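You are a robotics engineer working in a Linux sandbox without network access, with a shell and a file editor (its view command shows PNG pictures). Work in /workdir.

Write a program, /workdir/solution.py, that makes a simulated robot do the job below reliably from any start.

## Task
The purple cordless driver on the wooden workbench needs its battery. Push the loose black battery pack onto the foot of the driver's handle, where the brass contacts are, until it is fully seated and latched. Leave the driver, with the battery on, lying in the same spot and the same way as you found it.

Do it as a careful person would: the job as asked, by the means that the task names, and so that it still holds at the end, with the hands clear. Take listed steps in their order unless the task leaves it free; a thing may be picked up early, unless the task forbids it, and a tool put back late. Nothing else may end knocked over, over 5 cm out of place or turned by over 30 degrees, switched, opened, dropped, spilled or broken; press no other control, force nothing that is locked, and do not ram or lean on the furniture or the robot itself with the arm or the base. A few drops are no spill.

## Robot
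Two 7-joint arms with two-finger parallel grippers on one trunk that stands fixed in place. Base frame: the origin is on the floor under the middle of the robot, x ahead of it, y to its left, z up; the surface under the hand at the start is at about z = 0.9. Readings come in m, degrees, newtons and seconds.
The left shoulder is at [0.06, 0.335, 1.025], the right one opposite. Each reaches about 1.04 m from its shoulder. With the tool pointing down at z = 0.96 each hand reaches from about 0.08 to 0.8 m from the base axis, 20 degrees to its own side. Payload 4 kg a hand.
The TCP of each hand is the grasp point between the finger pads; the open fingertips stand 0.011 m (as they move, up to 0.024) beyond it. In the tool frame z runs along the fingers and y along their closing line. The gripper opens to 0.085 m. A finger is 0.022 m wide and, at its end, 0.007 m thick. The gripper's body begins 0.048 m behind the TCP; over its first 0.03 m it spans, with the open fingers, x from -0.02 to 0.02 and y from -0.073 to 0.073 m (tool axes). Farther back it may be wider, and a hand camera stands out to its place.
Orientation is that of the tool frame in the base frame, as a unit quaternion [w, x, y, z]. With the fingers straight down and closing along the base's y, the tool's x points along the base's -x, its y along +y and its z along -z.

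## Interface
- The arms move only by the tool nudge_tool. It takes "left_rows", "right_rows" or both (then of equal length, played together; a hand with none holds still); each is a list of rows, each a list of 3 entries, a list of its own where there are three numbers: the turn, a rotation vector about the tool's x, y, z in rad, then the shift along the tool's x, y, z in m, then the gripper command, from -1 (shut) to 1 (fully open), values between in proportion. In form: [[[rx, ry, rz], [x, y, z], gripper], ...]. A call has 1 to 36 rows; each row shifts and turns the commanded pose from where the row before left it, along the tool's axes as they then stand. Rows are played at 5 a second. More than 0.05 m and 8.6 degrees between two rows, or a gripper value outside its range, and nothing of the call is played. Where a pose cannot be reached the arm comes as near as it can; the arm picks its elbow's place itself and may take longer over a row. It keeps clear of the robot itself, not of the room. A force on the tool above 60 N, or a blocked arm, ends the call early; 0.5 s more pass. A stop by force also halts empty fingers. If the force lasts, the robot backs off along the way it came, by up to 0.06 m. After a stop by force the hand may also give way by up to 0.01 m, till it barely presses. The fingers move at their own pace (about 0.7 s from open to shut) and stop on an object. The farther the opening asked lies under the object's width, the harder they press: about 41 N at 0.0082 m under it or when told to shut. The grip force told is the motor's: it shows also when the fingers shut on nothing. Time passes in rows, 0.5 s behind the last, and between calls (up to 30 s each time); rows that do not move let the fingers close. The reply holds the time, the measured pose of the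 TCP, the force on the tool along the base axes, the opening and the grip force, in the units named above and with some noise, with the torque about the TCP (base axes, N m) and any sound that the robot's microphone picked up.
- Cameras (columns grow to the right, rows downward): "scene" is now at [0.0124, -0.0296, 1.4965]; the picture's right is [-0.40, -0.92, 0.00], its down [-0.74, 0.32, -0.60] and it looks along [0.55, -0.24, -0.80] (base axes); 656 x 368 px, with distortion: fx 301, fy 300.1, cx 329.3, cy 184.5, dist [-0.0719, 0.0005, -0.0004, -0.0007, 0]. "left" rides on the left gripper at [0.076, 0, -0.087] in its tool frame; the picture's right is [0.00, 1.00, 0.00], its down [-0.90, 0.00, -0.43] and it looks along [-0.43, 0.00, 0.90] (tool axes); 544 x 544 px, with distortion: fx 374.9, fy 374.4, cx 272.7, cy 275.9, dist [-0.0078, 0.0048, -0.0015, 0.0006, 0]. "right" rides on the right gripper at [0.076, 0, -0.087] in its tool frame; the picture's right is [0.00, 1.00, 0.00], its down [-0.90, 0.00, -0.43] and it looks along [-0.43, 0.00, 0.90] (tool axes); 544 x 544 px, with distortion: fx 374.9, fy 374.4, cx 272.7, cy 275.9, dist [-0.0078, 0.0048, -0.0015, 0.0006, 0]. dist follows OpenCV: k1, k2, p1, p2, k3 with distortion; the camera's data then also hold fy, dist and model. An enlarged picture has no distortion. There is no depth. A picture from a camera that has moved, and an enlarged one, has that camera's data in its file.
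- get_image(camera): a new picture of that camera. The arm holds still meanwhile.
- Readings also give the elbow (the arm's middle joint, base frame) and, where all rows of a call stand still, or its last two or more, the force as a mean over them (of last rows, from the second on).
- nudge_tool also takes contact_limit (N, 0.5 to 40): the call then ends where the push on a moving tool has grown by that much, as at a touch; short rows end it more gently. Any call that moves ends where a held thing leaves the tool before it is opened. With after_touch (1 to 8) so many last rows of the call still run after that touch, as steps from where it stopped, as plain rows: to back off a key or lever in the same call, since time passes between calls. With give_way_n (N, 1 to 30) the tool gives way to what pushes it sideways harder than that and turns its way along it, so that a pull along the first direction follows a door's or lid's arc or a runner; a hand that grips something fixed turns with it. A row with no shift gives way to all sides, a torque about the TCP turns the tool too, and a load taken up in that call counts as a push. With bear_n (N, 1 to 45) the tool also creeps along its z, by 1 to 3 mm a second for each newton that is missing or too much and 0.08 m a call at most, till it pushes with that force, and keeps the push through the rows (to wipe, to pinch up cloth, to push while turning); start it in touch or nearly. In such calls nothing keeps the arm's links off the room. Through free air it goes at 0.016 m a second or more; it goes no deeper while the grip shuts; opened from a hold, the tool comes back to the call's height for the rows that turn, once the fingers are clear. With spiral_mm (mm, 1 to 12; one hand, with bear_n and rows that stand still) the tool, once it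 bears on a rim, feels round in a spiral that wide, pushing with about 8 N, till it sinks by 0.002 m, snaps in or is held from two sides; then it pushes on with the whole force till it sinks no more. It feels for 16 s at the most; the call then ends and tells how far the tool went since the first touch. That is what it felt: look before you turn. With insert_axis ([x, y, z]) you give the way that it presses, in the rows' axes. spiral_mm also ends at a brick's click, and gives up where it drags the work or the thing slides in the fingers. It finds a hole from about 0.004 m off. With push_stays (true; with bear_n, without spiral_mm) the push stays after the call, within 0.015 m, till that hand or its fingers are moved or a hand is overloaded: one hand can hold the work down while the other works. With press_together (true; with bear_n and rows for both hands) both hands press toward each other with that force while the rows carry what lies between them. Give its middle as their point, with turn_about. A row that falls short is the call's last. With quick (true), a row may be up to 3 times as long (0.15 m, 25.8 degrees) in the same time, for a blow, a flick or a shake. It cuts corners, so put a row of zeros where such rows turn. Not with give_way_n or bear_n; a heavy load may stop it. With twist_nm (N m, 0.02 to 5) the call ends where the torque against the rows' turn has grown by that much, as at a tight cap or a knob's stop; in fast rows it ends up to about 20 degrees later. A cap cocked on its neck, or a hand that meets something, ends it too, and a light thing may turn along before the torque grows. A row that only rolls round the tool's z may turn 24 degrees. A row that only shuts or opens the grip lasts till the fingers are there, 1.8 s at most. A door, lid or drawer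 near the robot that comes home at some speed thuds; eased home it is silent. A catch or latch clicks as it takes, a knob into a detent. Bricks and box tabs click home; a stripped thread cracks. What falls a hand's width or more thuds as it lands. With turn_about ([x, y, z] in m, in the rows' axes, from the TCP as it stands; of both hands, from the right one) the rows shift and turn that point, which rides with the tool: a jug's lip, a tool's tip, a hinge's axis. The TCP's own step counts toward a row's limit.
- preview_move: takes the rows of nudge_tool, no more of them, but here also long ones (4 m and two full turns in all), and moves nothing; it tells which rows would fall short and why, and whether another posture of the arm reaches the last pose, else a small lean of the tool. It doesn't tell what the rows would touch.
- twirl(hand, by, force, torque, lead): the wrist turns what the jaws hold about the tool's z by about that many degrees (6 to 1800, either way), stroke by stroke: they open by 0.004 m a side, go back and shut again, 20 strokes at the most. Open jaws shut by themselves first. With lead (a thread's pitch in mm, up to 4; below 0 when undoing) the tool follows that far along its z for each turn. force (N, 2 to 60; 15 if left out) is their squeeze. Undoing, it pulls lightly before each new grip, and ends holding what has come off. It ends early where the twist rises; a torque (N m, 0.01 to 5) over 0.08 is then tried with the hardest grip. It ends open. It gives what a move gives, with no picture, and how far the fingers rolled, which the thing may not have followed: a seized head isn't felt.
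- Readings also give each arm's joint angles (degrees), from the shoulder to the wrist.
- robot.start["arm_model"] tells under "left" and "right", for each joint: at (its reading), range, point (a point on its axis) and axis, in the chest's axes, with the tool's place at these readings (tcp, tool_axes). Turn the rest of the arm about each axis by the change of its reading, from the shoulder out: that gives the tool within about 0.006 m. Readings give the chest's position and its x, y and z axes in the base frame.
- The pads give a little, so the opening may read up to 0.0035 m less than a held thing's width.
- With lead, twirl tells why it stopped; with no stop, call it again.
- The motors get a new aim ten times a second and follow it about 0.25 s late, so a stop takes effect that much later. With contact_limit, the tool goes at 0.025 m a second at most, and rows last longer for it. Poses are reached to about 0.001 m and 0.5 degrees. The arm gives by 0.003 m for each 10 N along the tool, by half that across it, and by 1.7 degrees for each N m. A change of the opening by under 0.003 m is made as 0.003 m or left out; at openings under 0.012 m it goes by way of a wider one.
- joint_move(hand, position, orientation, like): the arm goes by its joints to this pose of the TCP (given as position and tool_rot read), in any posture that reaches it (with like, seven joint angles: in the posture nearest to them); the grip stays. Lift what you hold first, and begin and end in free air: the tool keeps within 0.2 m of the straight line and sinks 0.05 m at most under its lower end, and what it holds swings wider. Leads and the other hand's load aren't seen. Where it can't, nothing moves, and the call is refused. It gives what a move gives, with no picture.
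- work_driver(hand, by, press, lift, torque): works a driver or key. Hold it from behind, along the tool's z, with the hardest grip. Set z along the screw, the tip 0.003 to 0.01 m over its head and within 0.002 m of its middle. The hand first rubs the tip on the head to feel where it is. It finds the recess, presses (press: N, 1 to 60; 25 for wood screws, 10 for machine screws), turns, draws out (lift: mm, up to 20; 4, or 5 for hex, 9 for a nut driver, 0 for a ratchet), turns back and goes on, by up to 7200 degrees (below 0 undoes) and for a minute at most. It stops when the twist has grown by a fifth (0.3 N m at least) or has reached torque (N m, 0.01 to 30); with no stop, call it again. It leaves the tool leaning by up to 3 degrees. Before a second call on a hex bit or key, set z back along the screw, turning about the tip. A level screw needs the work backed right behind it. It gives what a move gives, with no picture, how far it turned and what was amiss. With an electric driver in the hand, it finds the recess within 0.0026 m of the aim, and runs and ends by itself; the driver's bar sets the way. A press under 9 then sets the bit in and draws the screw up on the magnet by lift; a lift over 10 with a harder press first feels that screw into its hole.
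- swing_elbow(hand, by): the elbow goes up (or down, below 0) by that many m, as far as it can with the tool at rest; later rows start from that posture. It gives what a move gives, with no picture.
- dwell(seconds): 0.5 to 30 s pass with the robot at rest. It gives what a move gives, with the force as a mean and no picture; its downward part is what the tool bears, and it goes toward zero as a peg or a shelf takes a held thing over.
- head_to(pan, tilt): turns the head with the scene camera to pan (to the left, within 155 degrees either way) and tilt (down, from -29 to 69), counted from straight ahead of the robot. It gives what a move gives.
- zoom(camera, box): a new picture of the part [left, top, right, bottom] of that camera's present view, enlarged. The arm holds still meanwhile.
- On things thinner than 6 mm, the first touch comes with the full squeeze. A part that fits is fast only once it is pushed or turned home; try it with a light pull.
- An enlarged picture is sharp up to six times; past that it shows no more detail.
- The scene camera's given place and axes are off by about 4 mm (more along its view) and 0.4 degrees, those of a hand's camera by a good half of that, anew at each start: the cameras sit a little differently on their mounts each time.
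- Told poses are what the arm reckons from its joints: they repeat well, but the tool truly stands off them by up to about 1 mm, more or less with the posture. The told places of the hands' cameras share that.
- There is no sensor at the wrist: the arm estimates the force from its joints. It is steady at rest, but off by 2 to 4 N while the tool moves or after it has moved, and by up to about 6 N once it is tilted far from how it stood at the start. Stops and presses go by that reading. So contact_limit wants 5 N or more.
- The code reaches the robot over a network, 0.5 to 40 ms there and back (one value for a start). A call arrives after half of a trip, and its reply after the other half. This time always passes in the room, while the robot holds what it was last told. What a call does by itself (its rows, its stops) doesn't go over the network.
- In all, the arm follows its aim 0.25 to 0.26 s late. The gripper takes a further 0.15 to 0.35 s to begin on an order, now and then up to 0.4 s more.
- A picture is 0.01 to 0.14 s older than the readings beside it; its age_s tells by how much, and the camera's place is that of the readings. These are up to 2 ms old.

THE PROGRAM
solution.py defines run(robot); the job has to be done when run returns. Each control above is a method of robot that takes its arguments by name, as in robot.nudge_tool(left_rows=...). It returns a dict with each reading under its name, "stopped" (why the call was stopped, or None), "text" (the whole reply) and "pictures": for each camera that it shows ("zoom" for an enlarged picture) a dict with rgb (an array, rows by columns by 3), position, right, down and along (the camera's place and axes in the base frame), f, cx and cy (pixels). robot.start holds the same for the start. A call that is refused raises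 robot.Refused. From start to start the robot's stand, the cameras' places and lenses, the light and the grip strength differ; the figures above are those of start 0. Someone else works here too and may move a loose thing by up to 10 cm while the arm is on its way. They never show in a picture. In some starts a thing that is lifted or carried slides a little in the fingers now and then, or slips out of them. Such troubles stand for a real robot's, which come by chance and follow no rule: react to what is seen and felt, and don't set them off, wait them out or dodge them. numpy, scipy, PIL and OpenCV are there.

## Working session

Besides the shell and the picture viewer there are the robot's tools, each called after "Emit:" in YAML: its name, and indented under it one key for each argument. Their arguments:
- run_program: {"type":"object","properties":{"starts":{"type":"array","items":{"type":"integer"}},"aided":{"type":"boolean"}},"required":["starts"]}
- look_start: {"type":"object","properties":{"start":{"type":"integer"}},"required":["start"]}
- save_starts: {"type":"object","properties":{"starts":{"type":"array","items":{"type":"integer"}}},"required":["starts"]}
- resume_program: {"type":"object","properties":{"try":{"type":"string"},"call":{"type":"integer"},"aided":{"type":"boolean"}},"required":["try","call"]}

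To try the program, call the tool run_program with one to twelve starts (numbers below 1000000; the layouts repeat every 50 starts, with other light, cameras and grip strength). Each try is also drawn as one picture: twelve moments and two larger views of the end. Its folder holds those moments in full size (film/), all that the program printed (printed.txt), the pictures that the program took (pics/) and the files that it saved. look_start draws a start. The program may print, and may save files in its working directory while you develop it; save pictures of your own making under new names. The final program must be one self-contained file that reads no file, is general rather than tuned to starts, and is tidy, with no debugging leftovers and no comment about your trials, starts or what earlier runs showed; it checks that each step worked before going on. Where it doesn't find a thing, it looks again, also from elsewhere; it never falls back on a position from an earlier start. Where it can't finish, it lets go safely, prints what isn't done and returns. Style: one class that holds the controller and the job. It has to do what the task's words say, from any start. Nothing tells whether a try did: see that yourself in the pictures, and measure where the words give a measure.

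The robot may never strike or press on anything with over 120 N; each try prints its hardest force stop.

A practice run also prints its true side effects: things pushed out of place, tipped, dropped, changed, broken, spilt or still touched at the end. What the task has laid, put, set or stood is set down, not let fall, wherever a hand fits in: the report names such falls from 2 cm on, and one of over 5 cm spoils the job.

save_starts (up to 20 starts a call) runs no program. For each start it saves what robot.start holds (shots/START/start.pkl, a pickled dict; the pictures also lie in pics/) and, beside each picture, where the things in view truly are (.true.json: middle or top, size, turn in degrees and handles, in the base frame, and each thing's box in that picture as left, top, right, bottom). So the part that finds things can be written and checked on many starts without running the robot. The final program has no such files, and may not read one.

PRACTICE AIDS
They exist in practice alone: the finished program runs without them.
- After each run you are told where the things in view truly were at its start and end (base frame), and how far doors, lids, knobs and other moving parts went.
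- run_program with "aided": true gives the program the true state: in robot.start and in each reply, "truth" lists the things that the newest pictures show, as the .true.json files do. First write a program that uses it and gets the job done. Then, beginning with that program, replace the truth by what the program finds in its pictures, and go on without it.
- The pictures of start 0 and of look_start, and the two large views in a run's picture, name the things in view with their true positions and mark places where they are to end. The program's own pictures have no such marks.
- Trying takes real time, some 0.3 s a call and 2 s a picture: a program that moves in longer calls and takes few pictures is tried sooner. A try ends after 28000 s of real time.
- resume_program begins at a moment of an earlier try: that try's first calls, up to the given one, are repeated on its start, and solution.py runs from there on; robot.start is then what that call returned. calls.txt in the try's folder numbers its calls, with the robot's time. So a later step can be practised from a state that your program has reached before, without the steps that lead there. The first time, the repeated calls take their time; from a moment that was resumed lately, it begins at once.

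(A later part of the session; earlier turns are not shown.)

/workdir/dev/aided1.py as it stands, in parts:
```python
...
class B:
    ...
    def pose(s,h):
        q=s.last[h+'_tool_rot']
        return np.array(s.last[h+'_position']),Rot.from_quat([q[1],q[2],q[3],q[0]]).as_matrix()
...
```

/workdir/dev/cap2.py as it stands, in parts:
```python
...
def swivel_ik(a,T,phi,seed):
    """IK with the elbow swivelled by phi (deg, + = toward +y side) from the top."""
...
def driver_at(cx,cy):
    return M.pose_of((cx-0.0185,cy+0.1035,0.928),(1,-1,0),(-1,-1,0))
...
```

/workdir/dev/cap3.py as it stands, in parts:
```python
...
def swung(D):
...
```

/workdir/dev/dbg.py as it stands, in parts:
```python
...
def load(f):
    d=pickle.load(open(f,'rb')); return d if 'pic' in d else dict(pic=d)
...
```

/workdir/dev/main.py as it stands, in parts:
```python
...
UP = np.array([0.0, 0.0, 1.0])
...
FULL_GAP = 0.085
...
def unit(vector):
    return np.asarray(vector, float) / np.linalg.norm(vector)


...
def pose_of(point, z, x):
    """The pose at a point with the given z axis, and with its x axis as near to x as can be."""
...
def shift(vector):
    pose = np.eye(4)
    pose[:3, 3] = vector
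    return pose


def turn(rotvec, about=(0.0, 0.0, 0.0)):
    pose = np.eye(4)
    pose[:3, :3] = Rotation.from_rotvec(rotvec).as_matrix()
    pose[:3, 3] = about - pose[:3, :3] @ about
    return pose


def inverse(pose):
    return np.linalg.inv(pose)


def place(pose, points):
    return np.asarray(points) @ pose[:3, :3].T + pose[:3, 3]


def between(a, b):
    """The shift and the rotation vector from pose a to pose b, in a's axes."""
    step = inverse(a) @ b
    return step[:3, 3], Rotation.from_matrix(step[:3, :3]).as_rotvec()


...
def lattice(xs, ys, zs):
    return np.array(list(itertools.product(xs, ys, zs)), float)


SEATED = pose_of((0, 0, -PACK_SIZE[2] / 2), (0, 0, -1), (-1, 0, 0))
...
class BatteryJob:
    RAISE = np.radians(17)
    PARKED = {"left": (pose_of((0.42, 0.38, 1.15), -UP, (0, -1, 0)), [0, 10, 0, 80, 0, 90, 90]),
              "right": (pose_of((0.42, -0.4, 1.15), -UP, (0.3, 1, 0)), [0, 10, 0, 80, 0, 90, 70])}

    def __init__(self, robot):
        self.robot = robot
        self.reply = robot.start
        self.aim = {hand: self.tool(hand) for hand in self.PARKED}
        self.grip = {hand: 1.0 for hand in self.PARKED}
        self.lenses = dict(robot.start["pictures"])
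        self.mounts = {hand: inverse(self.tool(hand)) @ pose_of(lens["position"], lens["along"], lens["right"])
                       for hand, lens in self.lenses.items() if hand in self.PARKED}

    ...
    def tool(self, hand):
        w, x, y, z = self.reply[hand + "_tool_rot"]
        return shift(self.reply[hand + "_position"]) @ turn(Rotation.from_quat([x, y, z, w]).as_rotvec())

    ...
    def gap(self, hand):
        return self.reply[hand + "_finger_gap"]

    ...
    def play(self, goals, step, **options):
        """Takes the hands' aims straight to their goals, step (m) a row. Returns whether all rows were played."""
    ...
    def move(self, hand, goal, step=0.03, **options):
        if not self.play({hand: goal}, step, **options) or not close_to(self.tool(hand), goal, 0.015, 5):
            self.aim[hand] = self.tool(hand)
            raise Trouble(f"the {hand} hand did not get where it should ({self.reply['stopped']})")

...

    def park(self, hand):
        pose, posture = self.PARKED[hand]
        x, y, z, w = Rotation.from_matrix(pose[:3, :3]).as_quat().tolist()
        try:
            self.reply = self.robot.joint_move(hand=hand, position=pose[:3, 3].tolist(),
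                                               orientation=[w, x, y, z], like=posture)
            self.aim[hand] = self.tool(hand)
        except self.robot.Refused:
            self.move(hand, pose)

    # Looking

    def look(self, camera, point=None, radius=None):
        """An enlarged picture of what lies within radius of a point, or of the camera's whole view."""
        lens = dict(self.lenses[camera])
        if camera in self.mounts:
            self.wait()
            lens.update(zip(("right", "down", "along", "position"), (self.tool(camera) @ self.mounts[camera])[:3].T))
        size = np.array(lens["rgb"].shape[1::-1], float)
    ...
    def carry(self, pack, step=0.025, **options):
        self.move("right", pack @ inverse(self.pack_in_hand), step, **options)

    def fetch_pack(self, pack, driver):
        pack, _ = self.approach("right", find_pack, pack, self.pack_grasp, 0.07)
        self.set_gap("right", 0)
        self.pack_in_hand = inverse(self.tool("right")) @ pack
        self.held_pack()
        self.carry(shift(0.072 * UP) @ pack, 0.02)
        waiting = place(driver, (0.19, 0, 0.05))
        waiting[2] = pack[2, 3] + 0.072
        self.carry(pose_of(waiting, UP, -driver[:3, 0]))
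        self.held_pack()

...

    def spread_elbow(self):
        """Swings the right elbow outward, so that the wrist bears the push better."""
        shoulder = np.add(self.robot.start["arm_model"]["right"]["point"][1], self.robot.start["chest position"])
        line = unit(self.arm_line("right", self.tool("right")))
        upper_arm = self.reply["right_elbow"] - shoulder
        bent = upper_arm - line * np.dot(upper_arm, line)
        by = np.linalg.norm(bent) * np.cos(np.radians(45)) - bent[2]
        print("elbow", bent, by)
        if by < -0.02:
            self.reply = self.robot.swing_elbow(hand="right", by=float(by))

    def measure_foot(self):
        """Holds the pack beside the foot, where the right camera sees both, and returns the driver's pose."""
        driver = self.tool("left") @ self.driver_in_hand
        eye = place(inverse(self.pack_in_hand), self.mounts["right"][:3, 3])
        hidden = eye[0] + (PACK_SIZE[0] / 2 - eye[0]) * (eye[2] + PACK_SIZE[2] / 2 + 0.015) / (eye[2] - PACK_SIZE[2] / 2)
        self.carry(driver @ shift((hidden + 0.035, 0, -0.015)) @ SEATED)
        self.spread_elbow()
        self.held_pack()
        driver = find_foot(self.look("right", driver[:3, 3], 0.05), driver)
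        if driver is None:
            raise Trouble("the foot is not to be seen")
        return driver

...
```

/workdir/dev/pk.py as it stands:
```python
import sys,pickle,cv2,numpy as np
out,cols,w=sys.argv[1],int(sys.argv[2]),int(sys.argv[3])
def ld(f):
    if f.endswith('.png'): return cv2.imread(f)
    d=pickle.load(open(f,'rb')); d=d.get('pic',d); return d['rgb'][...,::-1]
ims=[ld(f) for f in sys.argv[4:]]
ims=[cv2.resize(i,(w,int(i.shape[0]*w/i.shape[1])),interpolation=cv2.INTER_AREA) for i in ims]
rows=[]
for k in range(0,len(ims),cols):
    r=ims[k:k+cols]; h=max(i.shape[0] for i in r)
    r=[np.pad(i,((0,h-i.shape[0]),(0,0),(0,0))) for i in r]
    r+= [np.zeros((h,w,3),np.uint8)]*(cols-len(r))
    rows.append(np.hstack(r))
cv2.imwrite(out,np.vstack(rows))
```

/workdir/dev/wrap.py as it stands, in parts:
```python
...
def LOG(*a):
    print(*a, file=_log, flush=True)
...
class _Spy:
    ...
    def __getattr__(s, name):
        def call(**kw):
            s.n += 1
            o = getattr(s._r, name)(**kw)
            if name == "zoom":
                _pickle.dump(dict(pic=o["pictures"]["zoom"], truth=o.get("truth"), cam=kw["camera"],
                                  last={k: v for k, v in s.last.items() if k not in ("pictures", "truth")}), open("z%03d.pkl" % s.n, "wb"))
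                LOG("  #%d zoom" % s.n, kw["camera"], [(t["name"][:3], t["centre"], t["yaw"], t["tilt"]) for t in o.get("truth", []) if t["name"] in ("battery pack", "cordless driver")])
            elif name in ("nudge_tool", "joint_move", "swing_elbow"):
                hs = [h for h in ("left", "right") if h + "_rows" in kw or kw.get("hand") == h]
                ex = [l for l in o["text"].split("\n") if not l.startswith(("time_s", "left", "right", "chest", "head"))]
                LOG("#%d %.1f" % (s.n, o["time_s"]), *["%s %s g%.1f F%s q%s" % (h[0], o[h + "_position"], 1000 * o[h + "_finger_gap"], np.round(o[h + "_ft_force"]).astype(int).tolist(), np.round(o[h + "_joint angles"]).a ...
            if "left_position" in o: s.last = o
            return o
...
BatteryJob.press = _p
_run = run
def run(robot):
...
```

```bash
cd /workdir; cat > dev/exp_head.py <<'E'

import pickle
np.set_printoptions(precision=3, suppress=True, linewidth=200)
def job_for(robot, start):
    st = pickle.load(open('/workdir/shots/%d/start.pkl' % start, 'rb'))
    now = robot.start
    class R:
        def __getattr__(s, n): return getattr(robot, n)
    r = R(); r.start = st
    j = BatteryJob(r); j.reply = robot.dwell(seconds=0.5)
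    j.aim = {h: j.tool(h) for h in j.aim}
    j.grip = {h: (-1.0 if j.reply[h + "_grip_force"] > 10 else 2 * j.gap(h) / FULL_GAP - 1) for h in j.aim}
    j.grip = {h: min(1, g) for h, g in j.grip.items()}
    return j
E
python - <<'E'
import pickle,pprint
st=pickle.load(open('/workdir/shots/6/start.pkl','rb')); m=st['arm_model']['right']
print(m)
E
cat dev/base.py | head -30; head -30 runs/014_start6/calls.txt | cut -c1-100
```

```text
{'at': [21.18, 3.17, -11.15, 80.22, 0.62, 96.69, 147.74], 'range': [[-175.0, 175.0], [-126.0, 126.0], [-175.0, 175.0], [2.0, 145.0], [-175.0, 175.0], [-117.0, 117.0], [-175.0, 175.0]], 'point': [[0.06, -0.33, -0.1284], [0.0619, -0.335, 0.0], [0.0751, -0.3368, 0.2101], [0.0825, -0.3272, 0.4202], [0.2542, -0.2113, 0.4445], [0.3431, -0.155, 0.4568], [0.3429, -0.1549, 0.2893]], 'axis': [[0.0, 0.0, 1.0], [-0.3613, 0.9324, 0.0], [-0.0515, -0.02, -0.9985], [-0.5346, 0.845, 0.0107], [-0.84, -0.53, -0.1163], [-0.5336, 0.8458, -0.0001], [0.0002, 0.0003, 1.0]], 'slides': [False, False, False, False, False, False, False], 'tcp': [0.3429, -0.155, 0.1473], 'tool_axes': [[-1.0, 0.0002, 0.0002], [0.0002, 1.0, -0.0003], [-0.0002, -0.0003, -1.0]]}
import numpy as np, cv2, pickle
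from scipy.spatial.transform import Rotation as Rot

def unit(v):
    v=np.asarray(v,float); return v/np.linalg.norm(v)
def frame(z,x):
    z=unit(z); x=np.asarray(x,float); x=unit(x-z*(x@z)); return np.column_stack([x,np.cross(z,x),z])
class B:
    def __init__(s,robot):
        s.r=robot; s.last=robot.start; s.grip={'left':1.0,'right':1.0}; s.n=0
    def pose(s,h):
        q=s.last[h+'_tool_rot']
        return np.array(s.last[h+'_position']),Rot.from_quat([q[1],q[2],q[3],q[0]]).as_matrix()
    def rows(s,h,p,R,g=None,step=0.04,turn=0.13):
        p0,R0=s.pose(h)
        g=s.grip[h] if g is None else g
        rv=Rot.from_matrix(R0.T@R).as_rotvec()
        n=int(max(1,np.ceil(np.linalg.norm(p-p0)/step),np.ceil(np.linalg.norm(rv)/turn)))
        out=[]
        for i in range(n):
            Ri=R0@Rot.from_rotvec(rv*i/n).as_matrix()
            out.append([(rv/n).tolist(),(Ri.T@(p-p0)/n).tolist(),g])
        return out
    def move(s,h,p,R,g=None,step=0.04,turn=0.13,**kw):
        p=np.asarray(p,float)
        rows=s.rows(h,p,R,g,step,turn)
        if g is not None: s.grip[h]=g
        for i in range(0,len(rows),36):
            s.last=s.r.nudge_tool(**{h+'_rows':rows[i:i+36]},**kw)
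        p1,R1=s.pose(h)
1 3.1 s joint_move
2 7.0 s joint_move
3 8.1 s head_to
4 9.1 s dwell
5 9.1 s get_image
6 9.1 s zoom
7 10.2 s head_to
8 11.2 s dwell
9 11.2 s get_image
10 11.2 s zoom
11 15.9 s nudge_tool
12 16.9 s dwell
13 16.9 s zoom
14 20.6 s nudge_tool
15 21.6 s dwell
16 21.6 s zoom
17 22.4 s nudge_tool
18 25.9 s nudge_tool
19 27.7 s nudge_tool
20 28.7 s dwell
21 28.7 s zoom
22 30.3 s nudge_tool
23 34.3 s nudge_tool
24 35.3 s dwell
25 35.3 s zoom
26 36.5 s nudge_tool
27 40.8 s nudge_tool
28 41.8 s dwell
29 41.8 s zoom
30 46.4 s nudge_tool
```

```bash
cd /workdir; cat > dev/exp_head.py <<'E'

np.set_printoptions(precision=3, suppress=True, linewidth=200)
class X(BatteryJob):
    def __init__(s, robot):
        s.robot = robot; s.reply = robot.dwell(seconds=0.5)
        s.aim = {h: s.tool(h) for h in s.PARKED}
        s.grip = {h: (-1.0 if s.reply[h + "_grip_force"] > 10 else min(1, 2 * s.gap(h) / FULL_GAP - 1)) for h in s.aim}
    def arm_line(s, hand, pose):
        return place(pose, (0, 0, -0.3095)) - np.array([0.06, 0.335 if hand == "left" else -0.335, 1.025])
    def swivel(s, hand="right"):
        n = unit(s.arm_line(hand, s.tool(hand))); e = s.reply[hand + "_elbow"] - np.array([0.06, 0.335 if hand == "left" else -0.335, 1.025])
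        u = unit(UP - n * n[2]); v = np.cross(u, n)
        return np.degrees(np.arctan2(e @ v, e @ u)), np.hypot(e @ v, e @ u) * u[2]
    def show(s, tag, hand="right"):
        print(tag, "t%.1f" % s.reply["time_s"], s.tool(hand)[:3, 3], np.round(s.reply[hand + "_joint angles"]).astype(int).tolist(), "sw %.0f" % s.swivel(hand)[0], (s.reply["stopped"] or "")[:60])
    def seg(s, tag, goal, n=4, hand="right"):
        a = s.aim[hand]; o, r = between(a, goal)
        for k in range(1, n + 1):
            s.play({hand: a @ shift(o * k / n) @ turn(r * k / n)}, 0.025); s.show(tag, hand)
    def swing(s, phi):
        now, r = s.swivel()
        s.reply = s.robot.swing_elbow(hand="right", by=float(r * (np.cos(np.radians(phi)) - np.cos(np.radians(now))))); s.show("swing")
        print([l for l in s.reply["text"].split("\n") if not l.startswith(("time_s", "left", "right", "chest", "head"))])
E
cat > dev/e1.py <<'E'
def run(robot):
    print([k for k in robot.start if not k.startswith(("left", "right"))])
    j = X(robot)
    P0 = pose_of((0.884, 0.106, 0.993), UP, (1, 1, 0)); G = inverse(P0) @ j.tool("right")
    W = pose_of((0.56, -0.16, 1.01), UP, (np.cos(1.8), np.sin(1.8), 0))
    j.seg("carry", W @ G)
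    j.swing(-30)
    az = np.radians(14); ax = np.array([np.cos(az) * 0.956, np.sin(az) * 0.956, -0.29])
    D2 = pose_of((0.63, -0.03, 1.02), ax, (np.sin(az), -np.cos(az), 0))
    j.seg("roll", D2 @ shift((0.13, 0, -0.015)) @ SEATED @ G)
    j.seg("in", D2 @ SEATED @ G, 2)
    j.swing(-50)
    j.seg("out", D2 @ shift((0.13, 0, -0.015)) @ SEATED @ G, 2)
    j.seg("in", D2 @ SEATED @ G, 2)
    j.seg("back", shift(0.1 * UP) @ j.aim["right"] @ shift((0, 0, -0.14)), 2)
E
cat dev/main.py dev/exp_head.py dev/e1.py > solution.py
```

```text
(no output)
```

Emit:
resume_program:
  try: "runs/014_start6"
  call: 22

```text
start 6: the program ran to its end; ended at 59 s after 19 calls; force stops 0; side effects: battery is still touched; picture: runs/015_start6/film.png
truly, at the start (base frame, m): cordless driver middle [0.663, -0.079, 0.928], turned -135.0 degrees; weathered deck board middle [0.41, -0.368, 0.911], turned -137.0 degrees; driver trigger middle [0.697, -0.059, 0.928], slid to -0.0 (shut 0.0, open 0.007); paint brush middle [0.53, -0.403, 0.908], turned 49.0 degrees; direction switch middle [0.771, -0.107, 0.934], turned to 0.0 degrees (shut 0.0, open 56.0)
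truly, at the end (base frame, m): cordless driver middle [0.663, -0.079, 0.928], turned -135.0 degrees; battery pack middle [0.559, -0.157, 1.152], turned 101.0 degrees; driver trigger middle [0.697, -0.059, 0.928], slid to -0.0 (shut 0.0, open 0.007); paint brush middle [0.53, -0.403, 0.908], turned 49.0 degrees; weathered deck board middle [0.41, -0.368, 0.911], turned -137.0 degrees; heat gun middle [0.842, -0.414, 0.935], turned 35.0 degrees
truly, parts that move: driver trigger slides from 0 (shut) to 7 (open) mm: -0 at the start, -0 to -0 on the way, -0 at the end; direction switch turns from 0 (shut) to 56 (open) degrees: 0 at the start, 0 to 0 on the way, 0 at the end; print key slides from 0 (shut) to 4 (open) mm: -0 at the start, -0 to -0 on the way, -0 at the end; word dial turns from 0 (shut) to 140 (open) degrees: 0 at the start, 0 to 0 on the way, 0 at the end; heat gun switch turns from 0 (shut) to 56 (open) degrees: -0 at the start, -0 to -0 on the way, -0 at the end; ultrasonic bath timer knob turns from 0 (shut) to 270 (open) degrees: 0 at the start, 0 to 0 on the way, 0 at the end
['stopped', 'text', 'time_s', 'chest position', 'chest axes', 'head pan, tilt', 'pictures', 'arm_model']
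carry t33.6 [0.797 0.023 0.998] [6, 54, -19, 53, -27, 42, 61] sw -17 
carry t35.1 [ 0.72  -0.043  1.003] [-8, 49, -30, 65, -28, 50, 80] sw -24 
carry t37.5 [ 0.643 -0.111  1.006] [-18, 48, -35, 70, -26, 63, 93] sw -27 
carry t39.1 [ 0.567 -0.177  1.01 ] [-27, 47, -39, 73, -22, 77, 105] sw -29 
swing t39.9 [ 0.567 -0.177  1.01 ] [-27, 47, -39, 73, -22, 77, 105] sw -29 
[]
roll t41.1 [ 0.584 -0.179  1.016] [-34, 44, -44, 83, -26, 62, 124] sw -31 
roll t42.2 [ 0.599 -0.18   1.022] [-44, 46, -53, 92, -31, 47, 144] sw -37 
roll t43.3 [ 0.615 -0.181  1.027] [-52, 57, -68, 100, -30, 32, 163] sw -53 
roll t45.3 [ 0.63  -0.175  1.04 ] [-55, 68, -79, 102, -18, 21, 168] sw -68 stopped in row 3 (right hand): the arm was blocked; the comm
in t46.5 [ 0.622 -0.115  1.035] [-49, 73, -83, 107, -5, 8, 158] sw -74 
in t47.6 [ 0.614 -0.054  1.028] [-42, 75, -84, 110, -3, -2, 158] sw -76 
swing t51.8 [ 0.614 -0.054  1.029] [-37, 58, -62, 110, 82, -24, 62] sw -49 
['hardest press of base, trunk or arm so far: 149 N', 'stops so far: 1']
out t52.9 [ 0.623 -0.119  1.031] [-44, 56, -59, 107, 101, -30, 44] sw -47 
out t54.0 [ 0.631 -0.183  1.034] [-48, 54, -53, 103, 112, -40, 34] sw -41 
in t55.1 [ 0.622 -0.119  1.03 ] [-44, 56, -59, 108, 101, -30, 44] sw -47 
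in t56.4 [ 0.614 -0.054  1.028] [-38, 59, -64, 110, 82, -22, 63] sw -51 
back t57.7 [ 0.583 -0.116  1.092] [-50, 48, -67, 112, 101, -29, 37] sw -46 
back t59.0 [ 0.554 -0.178  1.155] [-63, 36, -66, 110, 112, -44, 19] sw -37
```

```bash
cd /workdir; cat > dev/e1.py <<'E'
def run(robot):
    j = X(robot)
    def ex(): print([l for l in j.reply["text"].split("\n") if not l.startswith(("time_s", "left", "right", "chest", "head"))], j.reply["right_elbow"], j.reply["right_ft_force"])
    for pan, tilt in ((-55, 55), (-95, 55)):
        robot.head_to(pan=pan, tilt=tilt); robot.dwell(seconds=0.5)
        p = robot.zoom(camera="scene", box=[0, 0, 656, 368])["pictures"]["zoom"]
        cv2.imwrite("side%d.png" % -pan, p["rgb"][..., ::-1])
        print({k: v for k, v in p.items() if k != "rgb"}, p["rgb"].shape)
    robot.head_to(pan=-45, tilt=55)
    P0 = pose_of((0.884, 0.106, 0.993), UP, (1, 1, 0)); G = inverse(P0) @ j.tool("right")
    W = pose_of((0.56, -0.16, 1.01), UP, (np.cos(1.8), np.sin(1.8), 0))
    j.seg("carry", W @ G); ex()
    az = np.radians(14); ax = np.array([np.cos(az) * 0.956, np.sin(az) * 0.956, -0.29])
    D2 = pose_of((0.63, -0.03, 1.02), ax, (np.sin(az), -np.cos(az), 0))
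    j.seg("roll", D2 @ shift((0.13, 0, -0.015)) @ SEATED @ G); ex()
    j.seg("in", D2 @ SEATED @ G, 2); ex()
    p = robot.zoom(camera="scene", box=[0, 0, 656, 368])["pictures"]["zoom"]
    cv2.imwrite("side0.png", p["rgb"][..., ::-1])
    j.swing(-50)
E
cat dev/main.py dev/exp_head.py dev/e1.py > solution.py
```

```text
(no output)
```

Emit:
resume_program:
  try: "runs/014_start6"
  call: 22

```text
start 6: the program ran to its end; ended at 56 s after 20 calls; force stops 0; side effects: battery is still touched; picture: runs/016_start6/film.png
truly, at the start (base frame, m): cordless driver middle [0.663, -0.079, 0.928], turned -135.0 degrees; weathered deck board middle [0.41, -0.368, 0.911], turned -137.0 degrees; driver trigger middle [0.697, -0.059, 0.928], slid to -0.0 (shut 0.0, open 0.007); paint brush middle [0.53, -0.403, 0.908], turned 49.0 degrees; direction switch middle [0.771, -0.107, 0.934], turned to 0.0 degrees (shut 0.0, open 56.0)
truly, at the end (base frame, m): cordless driver middle [0.663, -0.079, 0.928], turned -135.0 degrees; battery pack middle [0.616, -0.033, 1.027], turned 104.0 degrees; driver trigger middle [0.697, -0.059, 0.928], slid to -0.0 (shut 0.0, open 0.007); scaled hose barb middle [0.955, -0.007, 0.922], turned 45.0 degrees; paint brush middle [0.53, -0.403, 0.908], turned 49.0 degrees; heat gun switch middle [0.795, -0.386, 0.981], turned to -0.0 degrees (shut 0.0, open 56.0); weathered deck board middle [0.41, -0.368, 0.911], turned -137.0 degrees; heat gun middle [0.842, -0.414, 0.935], turned 35.0 degrees; heat gun cord middle [0.913, -0.326, 0.91]; ultrasonic bath timer knob middle [1.027, -0.127, 0.932], turned to 0.0 degrees (shut 0.0, open 270.0); scaled return nozzle middle [1.025, 0.064, 0.914], turned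 45.0 degrees
truly, parts that move: driver trigger slides from 0 (shut) to 7 (open) mm: -0 at the start, -0 to -0 on the way, -0 at the end; direction switch turns from 0 (shut) to 56 (open) degrees: 0 at the start, 0 to 0 on the way, 0 at the end; ultrasonic bath timer knob turns from 0 (shut) to 270 (open) degrees: 0 at the start, 0 to 0 on the way, 0 at the end; heat gun switch turns from 0 (shut) to 56 (open) degrees: -0 at the start, -0 to -0 on the way, -0 at the end
{'position': array([-0.014, -0.06 ,  1.494]), 'right': array([-0.818, -0.576,  0.   ]), 'down': array([-0.471,  0.669, -0.575]), 'along': array([ 0.331, -0.47 , -0.818]), 'f': 236.0, 'cx': 327.7, 'cy': 186.4, 'age_s': 0.088} (373, 656, 3)
{'position': array([-0.062, -0.073,  1.494]), 'right': array([-0.996,  0.087,  0.   ]), 'down': array([ 0.071,  0.815, -0.575]), 'along': array([-0.05 , -0.573, -0.818]), 'f': 236.0, 'cx': 327.7, 'cy': 186.4, 'age_s': 0.103} (373, 656, 3)
carry t39.6 [0.796 0.023 1.   ] [7, 53, -19, 54, -28, 41, 62] sw -16 
carry t41.3 [ 0.719 -0.043  1.003] [-7, 49, -28, 64, -29, 51, 80] sw -23 
carry t42.8 [ 0.643 -0.111  1.008] [-18, 47, -34, 70, -27, 63, 94] sw -27 
carry t44.3 [ 0.566 -0.178  1.011] [-27, 46, -38, 73, -23, 77, 106] sw -28 
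[] [0.326, -0.4719, 1.319] [-0.9, -1.2, -5.1]
roll t45.4 [ 0.583 -0.179  1.016] [-35, 44, -44, 83, -26, 62, 124] sw -31 
roll t46.5 [ 0.599 -0.181  1.022] [-44, 46, -53, 92, -31, 48, 144] sw -38 
roll t47.6 [ 0.615 -0.182  1.026] [-52, 57, -68, 100, -30, 32, 163] sw -53 
roll t49.7 [ 0.629 -0.176  1.039] [-55, 68, -79, 102, -20, 22, 169] sw -68 stopped in row 3 (right hand): the arm was blocked; the comm
['the right upper arm leant on something, up to 39 N', 'stops so far: 1', 'stopped in row 3 (right hand): the arm was blocked; the commanded pose is now the measured one'] [0.2741, -0.6539, 1.187] [-2.2, 1.3, -2.8]
in t50.8 [ 0.622 -0.115  1.034] [-49, 73, -83, 107, -8, 9, 160] sw -74 
in t51.9 [ 0.615 -0.053  1.029] [-42, 75, -84, 110, -5, -2, 160] sw -76 
['stops so far: 1'] [0.3539, -0.61, 1.1371] [-2.7, -0.9, -2.7]
swing t56.4 [ 0.614 -0.053  1.029] [-37, 58, -63, 110, 82, -23, 62] sw -50 
['stops so far: 1']
```

```bash
cd /workdir; python dev/pk.py pics/a.png 2 750 runs/016_start6/side55.png runs/016_start6/side95.png runs/016_start6/side0.png; grep -l "hardest press" runs/*/log.txt
```

```text
runs/014_start6/log.txt
```

View /workdir/pics/a.png

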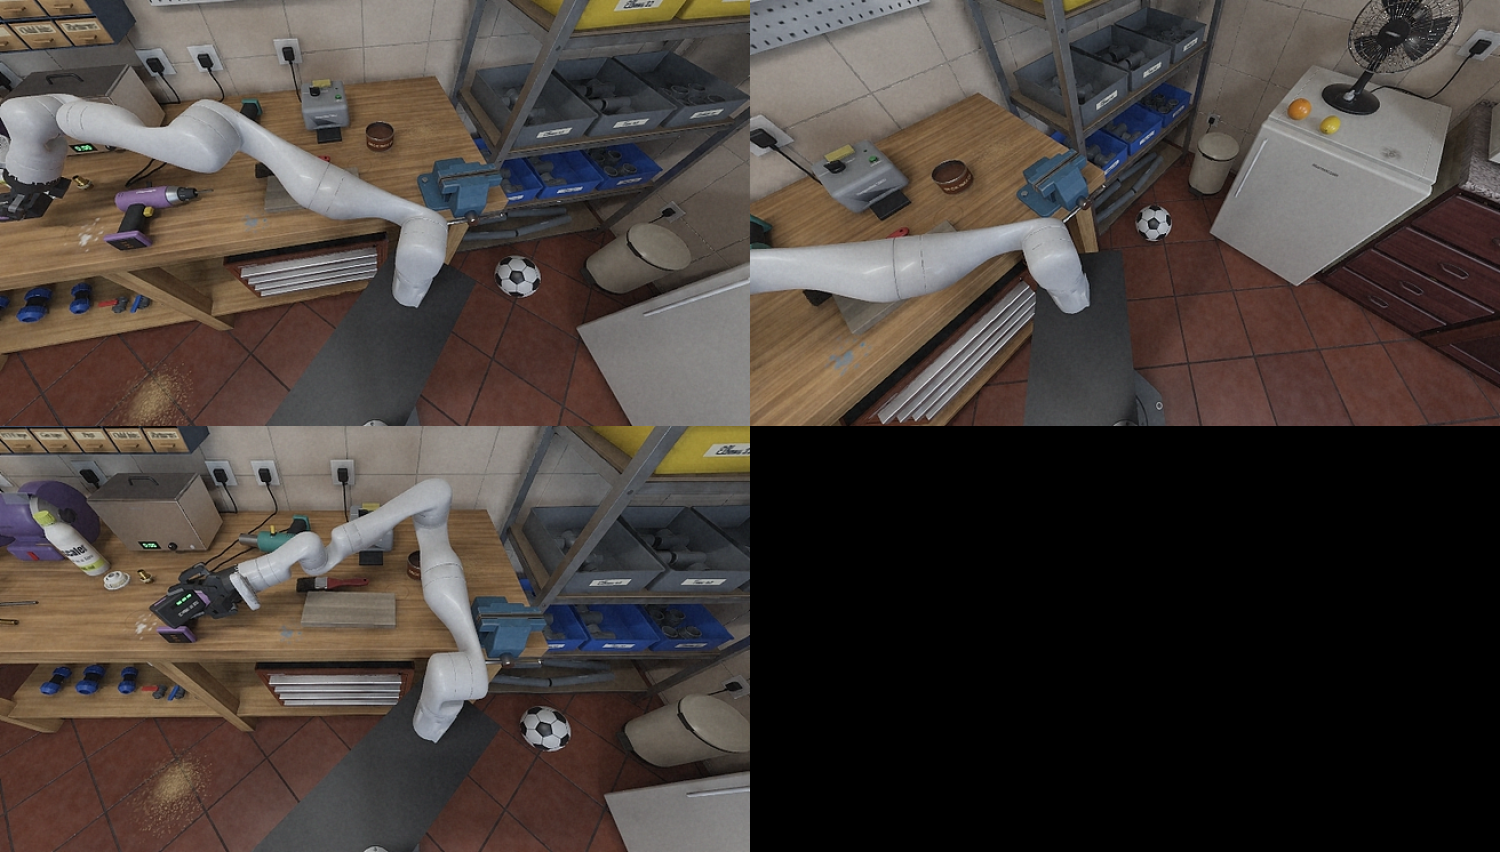

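```bash
cd /workdir; grep -o "\['.*" runs/014_start6/log.txt | cut -c1-250; grep -h "^#23" runs/014_start3/log.txt runs/013_start2/log.txt | cut -c1-120; cat > dev/cap4.py <<'E'
import sys; sys.path.insert(0,'dev')
from cap3 import *
def vise_gap(q,c):
    p,Rm,P,A=R.fk(q); V=np.array([c[0]-0.603,c[1]-0.48,1.0])
    s=np.linspace(0,1,30)[:,None]; pts=P[1]+s*(P[3]-P[1])
    loc=(pts-V)@np.array([[.707,-.707,0],[.707,.707,0],[0,0,1]])
    return np.linalg.norm(np.maximum(np.c_[abs(loc[:,0])-0.09,abs(loc[:,1])-0.11,loc[:,2]-0.06],0),axis=1).min()-0.046
for q,c in (([-55,68,-79,102,-18,21,168],(0.663,-0.08)),([-58,67,-80,118,17,0,107],(0.663,-0.08)),([-49,73,-83,107,-5,8,158],(0.663,-0.08)),([-62,78,-80,124,33,-3,128],(0.592,-0.08)),([-74,62,-99,133,26,-1,116],(0.592,-0.08))):
    print(q,'%.3f'%vise_gap(np.radians(q),c))
corners=M.lattice((-0.045,0.045),(-0.03,0.03),(-0.021,0.021))
for c in ((0.592,-0.08),(0.663,-0.08),(0.663,-0.15),(0.592,-0.15)):
    D=driver_at(*c); D2=swung(D)
    w=M.place(D,(0.19,0,0.05)); w[2]=0.993
    q0=swivel_ik(R,M.pose_of(w,UP,(1,1,0))@G,-62,[-50,29,-68,124,-30,4,69])
    print(c,np.degrees(q0).round(0),w)
    for phi in (-25,-35,-45):
        Tm=M.shift(0.04*UP)@D2@M.shift((0.15,0,-0.025))@M.SEATED@G
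        q1=swivel_ik(R,Tm,phi,[-35,57,-48,115,60,-42,90])
        path=[]
        for t in np.linspace(0,1,6):
            p,Rm,_,_=R.fk(q0+t*(q1-q0)); T=np.eye(4); T[:3,:3]=Rm; T[:3,3]=p
            pk=T@M.inverse(G); path.append(np.r_[pk[:2,3],M.place(pk,corners)[:,2].min()])
        q2=swivel_ik(R,D2@M.shift((0.13,0,-0.015))@M.SEATED@G,phi,np.degrees(q1))
        print('  ',phi,np.degrees(q1).round(0),np.array(path).round(2).tolist(),'vise %.3f'%vise_gap(q2,c))
E
python dev/cap4.py
```

```text
['the right upper arm leant on something, up to 83 N', 'hardest press of base, trunk or arm so far: 48 N', 'stops so far: 1', 'stopped in row 10 (right hand): the arm was blocked; the commanded pose is now the measured one']
['stopped']})")
#23 34.2 r [0.4626, -0.2306, 1.0017] g59.9 F[2, -1, -3] q[-69, 13, -64, 130, -58, 28, 102]  
#23 35.9 r [0.5452, -0.2048, 0.9999] g62.9 F[-2, 0, -2] q[-45, 22, -51, 118, -46, 20, 86]  
[-55, 68, -79, 102, -18, 21, 168] 0.001
[-58, 67, -80, 118, 17, 0, 107] -0.003
[-49, 73, -83, 107, -5, 8, 158] 0.010
[-62, 78, -80, 124, 33, -3, 128] 0.003
[-74, 62, -99, 133, 26, -1, 116] 0.018
(0.592, -0.08) [ -60.   48. -102.  133.   89.   31.  -52.] [ 0.47 -0.15  0.99]
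   -25 [-49.  41. -38. 120.  95. -54.  52.] [[0.47, -0.15, 0.97], [0.49, -0.12, 0.96], [0.51, -0.12, 0.95], [0.53, -0.13, 0.95], [0.55, -0.15, 0.96], [0.55, -0.19, 0.99]] vise 0.071
   -35 [-57.  47. -50. 120.  99. -44.  50.] [[0.47, -0.15, 0.97], [0.49, -0.13, 0.96], [0.51, -0.13, 0.96], [0.53, -0.14, 0.96], [0.55, -0.16, 0.97], [0.55, -0.19, 0.99]] vise 0.066
   -45 [-62.  53. -60. 120. 104. -34.  48.] [[0.47, -0.15, 0.97], [0.5, -0.13, 0.97], [0.52, -0.13, 0.97], [0.54, -0.14, 0.97], [0.55, -0.16, 0.98], [0.55, -0.19, 0.99]] vise 0.057
(0.663, -0.08) [-53.  51. -94. 122.  83.  31. -39.] [ 0.55 -0.15  0.99]
   -25 [-41.  46. -34. 104. 103. -55.  39.] [[0.55, -0.15, 0.97], [0.59, -0.13, 0.97], [0.62, -0.13, 0.96], [0.64, -0.14, 0.97], [0.64, -0.16, 0.97], [0.63, -0.19, 0.99]] vise 0.028
   -35 [-48.  51. -46. 104. 109. -47.  36.] [[0.55, -0.15, 0.97], [0.59, -0.14, 0.97], [0.62, -0.14, 0.98], [0.64, -0.15, 0.98], [0.64, -0.16, 0.98], [0.63, -0.19, 0.99]] vise 0.023
   -45 [-53.  56. -57. 104. 118. -38.  31.] [[0.55, -0.15, 0.97], [0.59, -0.14, 0.98], [0.63, -0.14, 0.99], [0.64, -0.15, 0.99], [0.64, -0.17, 0.99], [0.63, -0.19, 0.99]] vise 0.017
(0.663, -0.15) [-66.  51. -93. 121.  65.  26. -14.] [ 0.55 -0.22  0.99]
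   -25 [-51.  43. -36. 114. 101. -55.  45.] [[0.55, -0.22, 0.97], [0.59, -0.22, 0.97], [0.62, -0.22, 0.97], [0.63, -0.22, 0.97], [0.62, -0.22, 0.98], [0.58, -0.23, 0.99]] vise 0.077
   -35 [-58.  48. -48. 113. 107. -46.  43.] [[0.55, -0.22, 0.97], [0.59, -0.22, 0.97], [0.62, -0.22, 0.98], [0.63, -0.23, 0.98], [0.62, -0.23, 0.99], [0.58, -0.23, 0.99]] vise 0.064
   -45 [-63.  54. -59. 113. 114. -37.  38.] [[0.55, -0.22, 0.97], [0.59, -0.22, 0.98], [0.62, -0.23, 0.99], [0.63, -0.23, 0.99], [0.62, -0.23, 0.99], [0.58, -0.23, 0.99]] vise 0.051
(0.592, -0.15) [ -75.   48. -101.  132.   67.   24.  -20.] [ 0.47 -0.22  0.99]
   -25 [-60.  41. -38. 122. 100. -56.  51.] [[0.47, -0.22, 0.97], [0.52, -0.21, 0.97], [0.55, -0.22, 0.97], [0.56, -0.22, 0.97], [0.56, -0.24, 0.98], [0.54, -0.25, 0.99]] vise 0.114
   -35 [-67.  46. -51. 122. 104. -46.  49.] [[0.47, -0.22, 0.97], [0.52, -0.22, 0.97], [0.55, -0.22, 0.98], [0.56, -0.23, 0.98], [0.56, -0.24, 0.98], [0.54, -0.25, 0.99]] vise 0.102
   -45 [-72.  52. -61. 122. 109. -37.  45.] [[0.47, -0.22, 0.97], [0.52, -0.22, 0.98], [0.55, -0.23, 0.98], [0.56, -0.24, 0.99], [0.56, -0.24, 0.99], [0.54, -0.25, 0.99]] vise 0.084
```

```bash
cd /workdir; python - <<'E'
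s=open('dev/main.py').read()
old=s[s.index("    def spread_elbow(self):"):s.index("    def measure_foot(self):")]
s=s.replace(old,"")
s=s.replace("        self.spread_elbow()\n","")
old=s[s.index("    def park(self, hand):"):s.index("    # Looking")]
new='''    def swing(self, hand, pose, posture):
        """Goes through free air to a pose, arriving in about the given posture."""
        x, y, z, w = Rotation.from_matrix(pose[:3, :3]).as_quat().tolist()
        try:
            self.reply = self.robot.joint_move(hand=hand, position=pose[:3, 3].tolist(),
                                               orientation=[w, x, y, z], like=posture)
            self.aim[hand] = self.tool(hand)
        except self.robot.Refused as e:
            print("REFUSED", e)
            self.move(hand, pose)

    def park(self, hand):
        self.swing(hand, *self.PARKED[hand])

'''
s=s.replace(old,new)
s=s.replace('''        self.carry(driver @ shift((hidden + 0.035, 0, -0.015)) @ SEATED)
''','''        beside = driver @ shift((hidden + 0.035, 0, -0.015)) @ SEATED
        self.swing("right", shift(0.04 * UP + 0.02 * driver[:3, 0]) @ beside @ inverse(self.pack_in_hand), self.PRESSING)
        self.carry(beside)
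''')
s=s.replace('''    def __init__(self, robot):''','''    PRESSING = [-48, 46, -40, 112, 102, -50, 45]

    def __init__(self, robot):''').replace(''' 90, 70])}

    PRESSING''',''' 90, 70])}
    PRESSING''')
s=s.replace("waiting[2] = pack[2, 3] + 0.072","waiting[2] = pack[2, 3] + 0.09")
open('dev/main.py','w').write(s)
w=open('dev/wrap.py').read()
w=w.replace('''_run = run''','''_held = BatteryJob.held_pack
def _h(self, *a, **k):
    b = self.pack_in_hand; r = _held(self, *a, **k); d = between(b, self.pack_in_hand)
    LOG("    SLID", (d[0] * 1000).round(1), np.degrees(d[1]).round(1)); return r
BatteryJob.held_pack = _h
_run = run''')
w=w.replace('''            if "left_position" in o: s.last = o''','''            if "leant" in o.get("text", ""): print("LEANT", s.n, [l for l in o["text"].split("\\n") if "leant" in l])
            if "left_position" in o: s.last = o''')
open('dev/wrap.py','w').write(w)
E
cat dev/main.py dev/wrap.py > solution.py
```

```text
(no output)
```

Emit:
run_program:
  starts: [6,8,11,12]
  aided: true

```text
start 6: the program ran to its end; ended at 62 s after 40 calls; force stops 0; side effects: driver was pushed out of place; driver is still touched; battery is still touched; vice jaw is still touched; picture: runs/017_start6/film.png
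truly, at the start (base frame, m): cordless driver middle [0.663, -0.079, 0.928], turned -135.0 degrees; weathered deck board middle [0.41, -0.368, 0.911], turned -137.0 degrees; driver trigger middle [0.697, -0.059, 0.928], slid to -0.0 (shut 0.0, open 0.007); paint brush middle [0.53, -0.403, 0.908], turned 49.0 degrees; direction switch middle [0.771, -0.107, 0.934], turned to 0.0 degrees (shut 0.0, open 56.0)
truly, at the end (base frame, m): cordless driver middle [0.727, -0.072, 0.941], turned -76.0 degrees; battery pack middle [0.608, -0.175, 1.013], turned 84.0 degrees; driver trigger middle [0.727, -0.032, 0.939], slid to -0.0 (shut 0.0, open 0.007); direction switch middle [0.806, 0.006, 0.923], turned to 0.0 degrees (shut 0.0, open 56.0); paint brush middle [0.53, -0.403, 0.908], turned 49.0 degrees; scaled hose barb middle [0.955, -0.007, 0.922], turned 45.0 degrees; weathered deck board middle [0.41, -0.368, 0.911], turned -137.0 degrees; heat gun switch middle [0.795, -0.386, 0.981], turned to -0.0 degrees (shut 0.0, open 56.0); heat gun middle [0.842, -0.414, 0.935], turned 35.0 degrees; scaled return nozzle middle [1.025, 0.064, 0.914], turned 45.0 degrees; heat gun cord middle [0.913, -0.326, 0.91]; ultrasonic bath timer knob middle [1.027, -0.127, 0.932], turned to 0.0 degrees (shut 0.0, open 270.0); word dial middle [0.633, -0.64, 0.995], turned to 0.0 degrees (shut 0.0, open 140.0)
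truly, parts that move: driver trigger slides from 0 (shut) to 7 (open) mm: -0 at the start, -0 to -0 on the way, -0 at the end; direction switch turns from 0 (shut) to 56 (open) degrees: 0 at the start, 0 to 0 on the way, 0 at the end; print key slides from 0 (shut) to 4 (open) mm: -0 at the start, -0 to -0 on the way, -0 at the end; word dial turns from 0 (shut) to 140 (open) degrees: 0 at the start, 0 to 0 on the way, 0 at the end; heat gun switch turns from 0 (shut) to 56 (open) degrees: -0 at the start, -0 to -0 on the way, -0 at the end; ultrasonic bath timer knob turns from 0 (shut) to 270 (open) degrees: 0 at the start, 0 to 0 on the way, 0 at the end; ultrasonic bath power button slides from 0 (shut) to 2 (open) mm: -0 at the start, -0 to -0 on the way, -0 at the end
REFUSED it found no way there; nothing moved
LEANT 40 ['the right upper arm leant on something, up to 38 N']
<run_path>.Trouble: the right hand did not get where it should (stopped in row 10 (right hand): the arm was blocked; the commanded pose is now the measured one)

start 8: the program ran to its end; ended at 102 s after 89 calls; force stops 0; side effects: driver was pushed out of place; driver is still touched; battery is still touched; picture: runs/017_start8/film.png
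truly, at the start (base frame, m): cordless driver middle [0.592, -0.15, 0.928], turned -135.0 degrees; weathered deck board middle [0.339, -0.438, 0.911], turned -137.0 degrees; driver trigger middle [0.626, -0.13, 0.928], slid to -0.0 (shut 0.0, open 0.007); paint brush middle [0.46, -0.474, 0.908], turned 49.0 degrees
truly, at the end (base frame, m): cordless driver middle [0.659, -0.148, 0.943], turned -83.0 degrees; battery pack middle [0.531, -0.106, 0.974], turned 96.0 degrees; scaled hose barb middle [0.884, -0.078, 0.922], turned 45.0 degrees; scaled return nozzle middle [0.955, -0.007, 0.914], turned 45.0 degrees; ultrasonic bath timer knob middle [0.956, -0.198, 0.932], turned to 0.0 degrees (shut 0.0, open 270.0); paint brush middle [0.46, -0.474, 0.908], turned 49.0 degrees; weathered deck board middle [0.339, -0.438, 0.911], turned -137.0 degrees; heat gun switch middle [0.724, -0.457, 0.981], turned to -0.0 degrees (shut 0.0, open 56.0); heat gun cord middle [0.842, -0.397, 0.91]; heat gun middle [0.771, -0.485, 0.935], turned 35.0 degrees
truly, parts that move: driver trigger slides from 0 (shut) to 7 (open) mm: -0 at the start, -0 to -0 on the way, -0 at the end; word dial turns from 0 (shut) to 140 (open) degrees: 0 at the start, 0 to 0 on the way, 0 at the end; print key slides from 0 (shut) to 4 (open) mm: -0 at the start, -0 to -0 on the way, -0 at the end; direction switch turns from 0 (shut) to 56 (open) degrees: 0 at the start, 0 to 0.1 on the way, 0.1 at the end; heat gun switch turns from 0 (shut) to 56 (open) degrees: -0 at the start, -0 to -0 on the way, -0 at the end; ultrasonic bath timer knob turns from 0 (shut) to 270 (open) degrees: 0 at the start, 0 to 0 on the way, 0 at the end; ultrasonic bath power button slides from 0 (shut) to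 2 (open) mm: -0 at the start, -0 to -0 on the way, -0 at the end
REFUSED it found no way there; nothing moved
PRESS False force 55.7
<run_path>.Trouble: the pack did not latch

start 11: the program ran to its end; ended at 63 s after 40 calls; force stops 0; side effects: driver was pushed out of place; driver is still touched; battery is still touched; vice jaw is still touched; picture: runs/017_start11/film.png
truly, at the start (base frame, m): cordless driver middle [0.663, -0.08, 0.928], turned -135.0 degrees; weathered deck board middle [0.41, -0.368, 0.911], turned -137.0 degrees; driver trigger middle [0.697, -0.059, 0.928], slid to -0.0 (shut 0.0, open 0.007); paint brush middle [0.53, -0.403, 0.908], turned 49.0 degrees
truly, at the end (base frame, m): cordless driver middle [0.73, -0.07, 0.942], turned -76.0 degrees; battery pack middle [0.616, -0.17, 1.014], turned 88.0 degrees; driver trigger middle [0.73, -0.03, 0.939], slid to -0.0 (shut 0.0, open 0.007); direction switch middle [0.808, 0.008, 0.923], turned to 0.0 degrees (shut 0.0, open 56.0); paint brush middle [0.53, -0.403, 0.908], turned 49.0 degrees; scaled hose barb middle [0.955, -0.007, 0.922], turned 45.0 degrees; heat gun switch middle [0.795, -0.387, 0.981], turned to -0.0 degrees (shut 0.0, open 56.0); weathered deck board middle [0.41, -0.368, 0.911], turned -137.0 degrees; heat gun middle [0.842, -0.415, 0.935], turned 35.0 degrees; scaled return nozzle middle [1.025, 0.063, 0.914], turned 45.0 degrees; heat gun cord middle [0.913, -0.326, 0.91]; ultrasonic bath timer knob middle [1.027, -0.127, 0.932], turned to 0.0 degrees (shut 0.0, open 270.0)
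truly, parts that move: driver trigger slides from 0 (shut) to 7 (open) mm: -0 at the start, -0 to -0 on the way, -0 at the end; print key slides from 0 (shut) to 4 (open) mm: -0 at the start, -0 to -0 on the way, -0 at the end; word dial turns from 0 (shut) to 140 (open) degrees: 0 at the start, 0 to 0 on the way, 0 at the end; heat gun switch turns from 0 (shut) to 56 (open) degrees: -0 at the start, -0 to -0 on the way, -0 at the end; direction switch turns from 0 (shut) to 56 (open) degrees: 0 at the start, 0 to 0 on the way, 0 at the end; ultrasonic bath timer knob turns from 0 (shut) to 270 (open) degrees: 0 at the start, 0 to 0 on the way, 0 at the end; ultrasonic bath power button slides from 0 (shut) to 2 (open) mm: -0 at the start, -0 to -0 on the way, -0 at the end
REFUSED it found no way there; nothing moved
LEANT 40 ['the right upper arm leant on something, up to 35 N']
<run_path>.Trouble: the right hand did not get where it should (stopped in row 10 (right hand): the arm was blocked; the commanded pose is now the measured one)

start 12: the program ran to its end; ended at 107 s after 71 calls; force stops 0; side effects: none; picture: runs/017_start12/film.png
truly, at the start (base frame, m): cordless driver middle [0.663, -0.15, 0.928], turned -135.0 degrees; weathered deck board middle [0.41, -0.438, 0.911], turned -137.0 degrees; paint brush middle [0.53, -0.474, 0.908], turned 49.0 degrees; driver trigger middle [0.697, -0.13, 0.928], slid to -0.0 (shut 0.0, open 0.007)
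truly, at the end (base frame, m): cordless driver middle [0.659, -0.152, 0.929], turned -135.0 degrees; battery pack middle [0.626, -0.034, 0.93], turned 45.0 degrees; driver trigger middle [0.693, -0.132, 0.929], slid to -0.0 (shut 0.0, open 0.007); direction switch middle [0.768, -0.18, 0.934], turned to 0.1 degrees (shut 0.0, open 56.0); weathered deck board middle [0.41, -0.438, 0.911], turned -137.0 degrees; paint brush middle [0.53, -0.474, 0.908], turned 49.0 degrees; scaled hose barb middle [0.955, -0.078, 0.922], turned 45.0 degrees; heat gun switch middle [0.795, -0.457, 0.981], turned to -0.0 degrees (shut 0.0, open 56.0); scaled return nozzle middle [1.025, -0.007, 0.914], turned 45.0 degrees; heat gun middle [0.842, -0.485, 0.935], turned 35.0 degrees; ultrasonic bath power button middle [0.988, -0.245, 0.926], slid to -0.0 (shut 0.0, open 0.002); ultrasonic bath timer knob middle [1.027, -0.198, 0.932], turned to 0.0 degrees (shut 0.0, open 270.0)
truly, parts that move: driver trigger slides from 0 (shut) to 7 (open) mm: -0 at the start, -0 to -0 on the way, -0 at the end; print key slides from 0 (shut) to 4 (open) mm: -0 at the start, -0 to -0 on the way, -0 at the end; word dial turns from 0 (shut) to 140 (open) degrees: 0 at the start, 0 to 0 on the way, 0 at the end; heat gun switch turns from 0 (shut) to 56 (open) degrees: -0 at the start, -0 to -0 on the way, -0 at the end; direction switch turns from 0 (shut) to 56 (open) degrees: 0 at the start, 0 to 0.1 on the way, 0.1 at the end; ultrasonic bath timer knob turns from 0 (shut) to 270 (open) degrees: 0 at the start, 0 to 0 on the way, 0 at the end; ultrasonic bath power button slides from 0 (shut) to 2 (open) mm: -0 at the start, -0 to -0 on the way, -0 at the end
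PRESS True force [20.0, 23.7]
```

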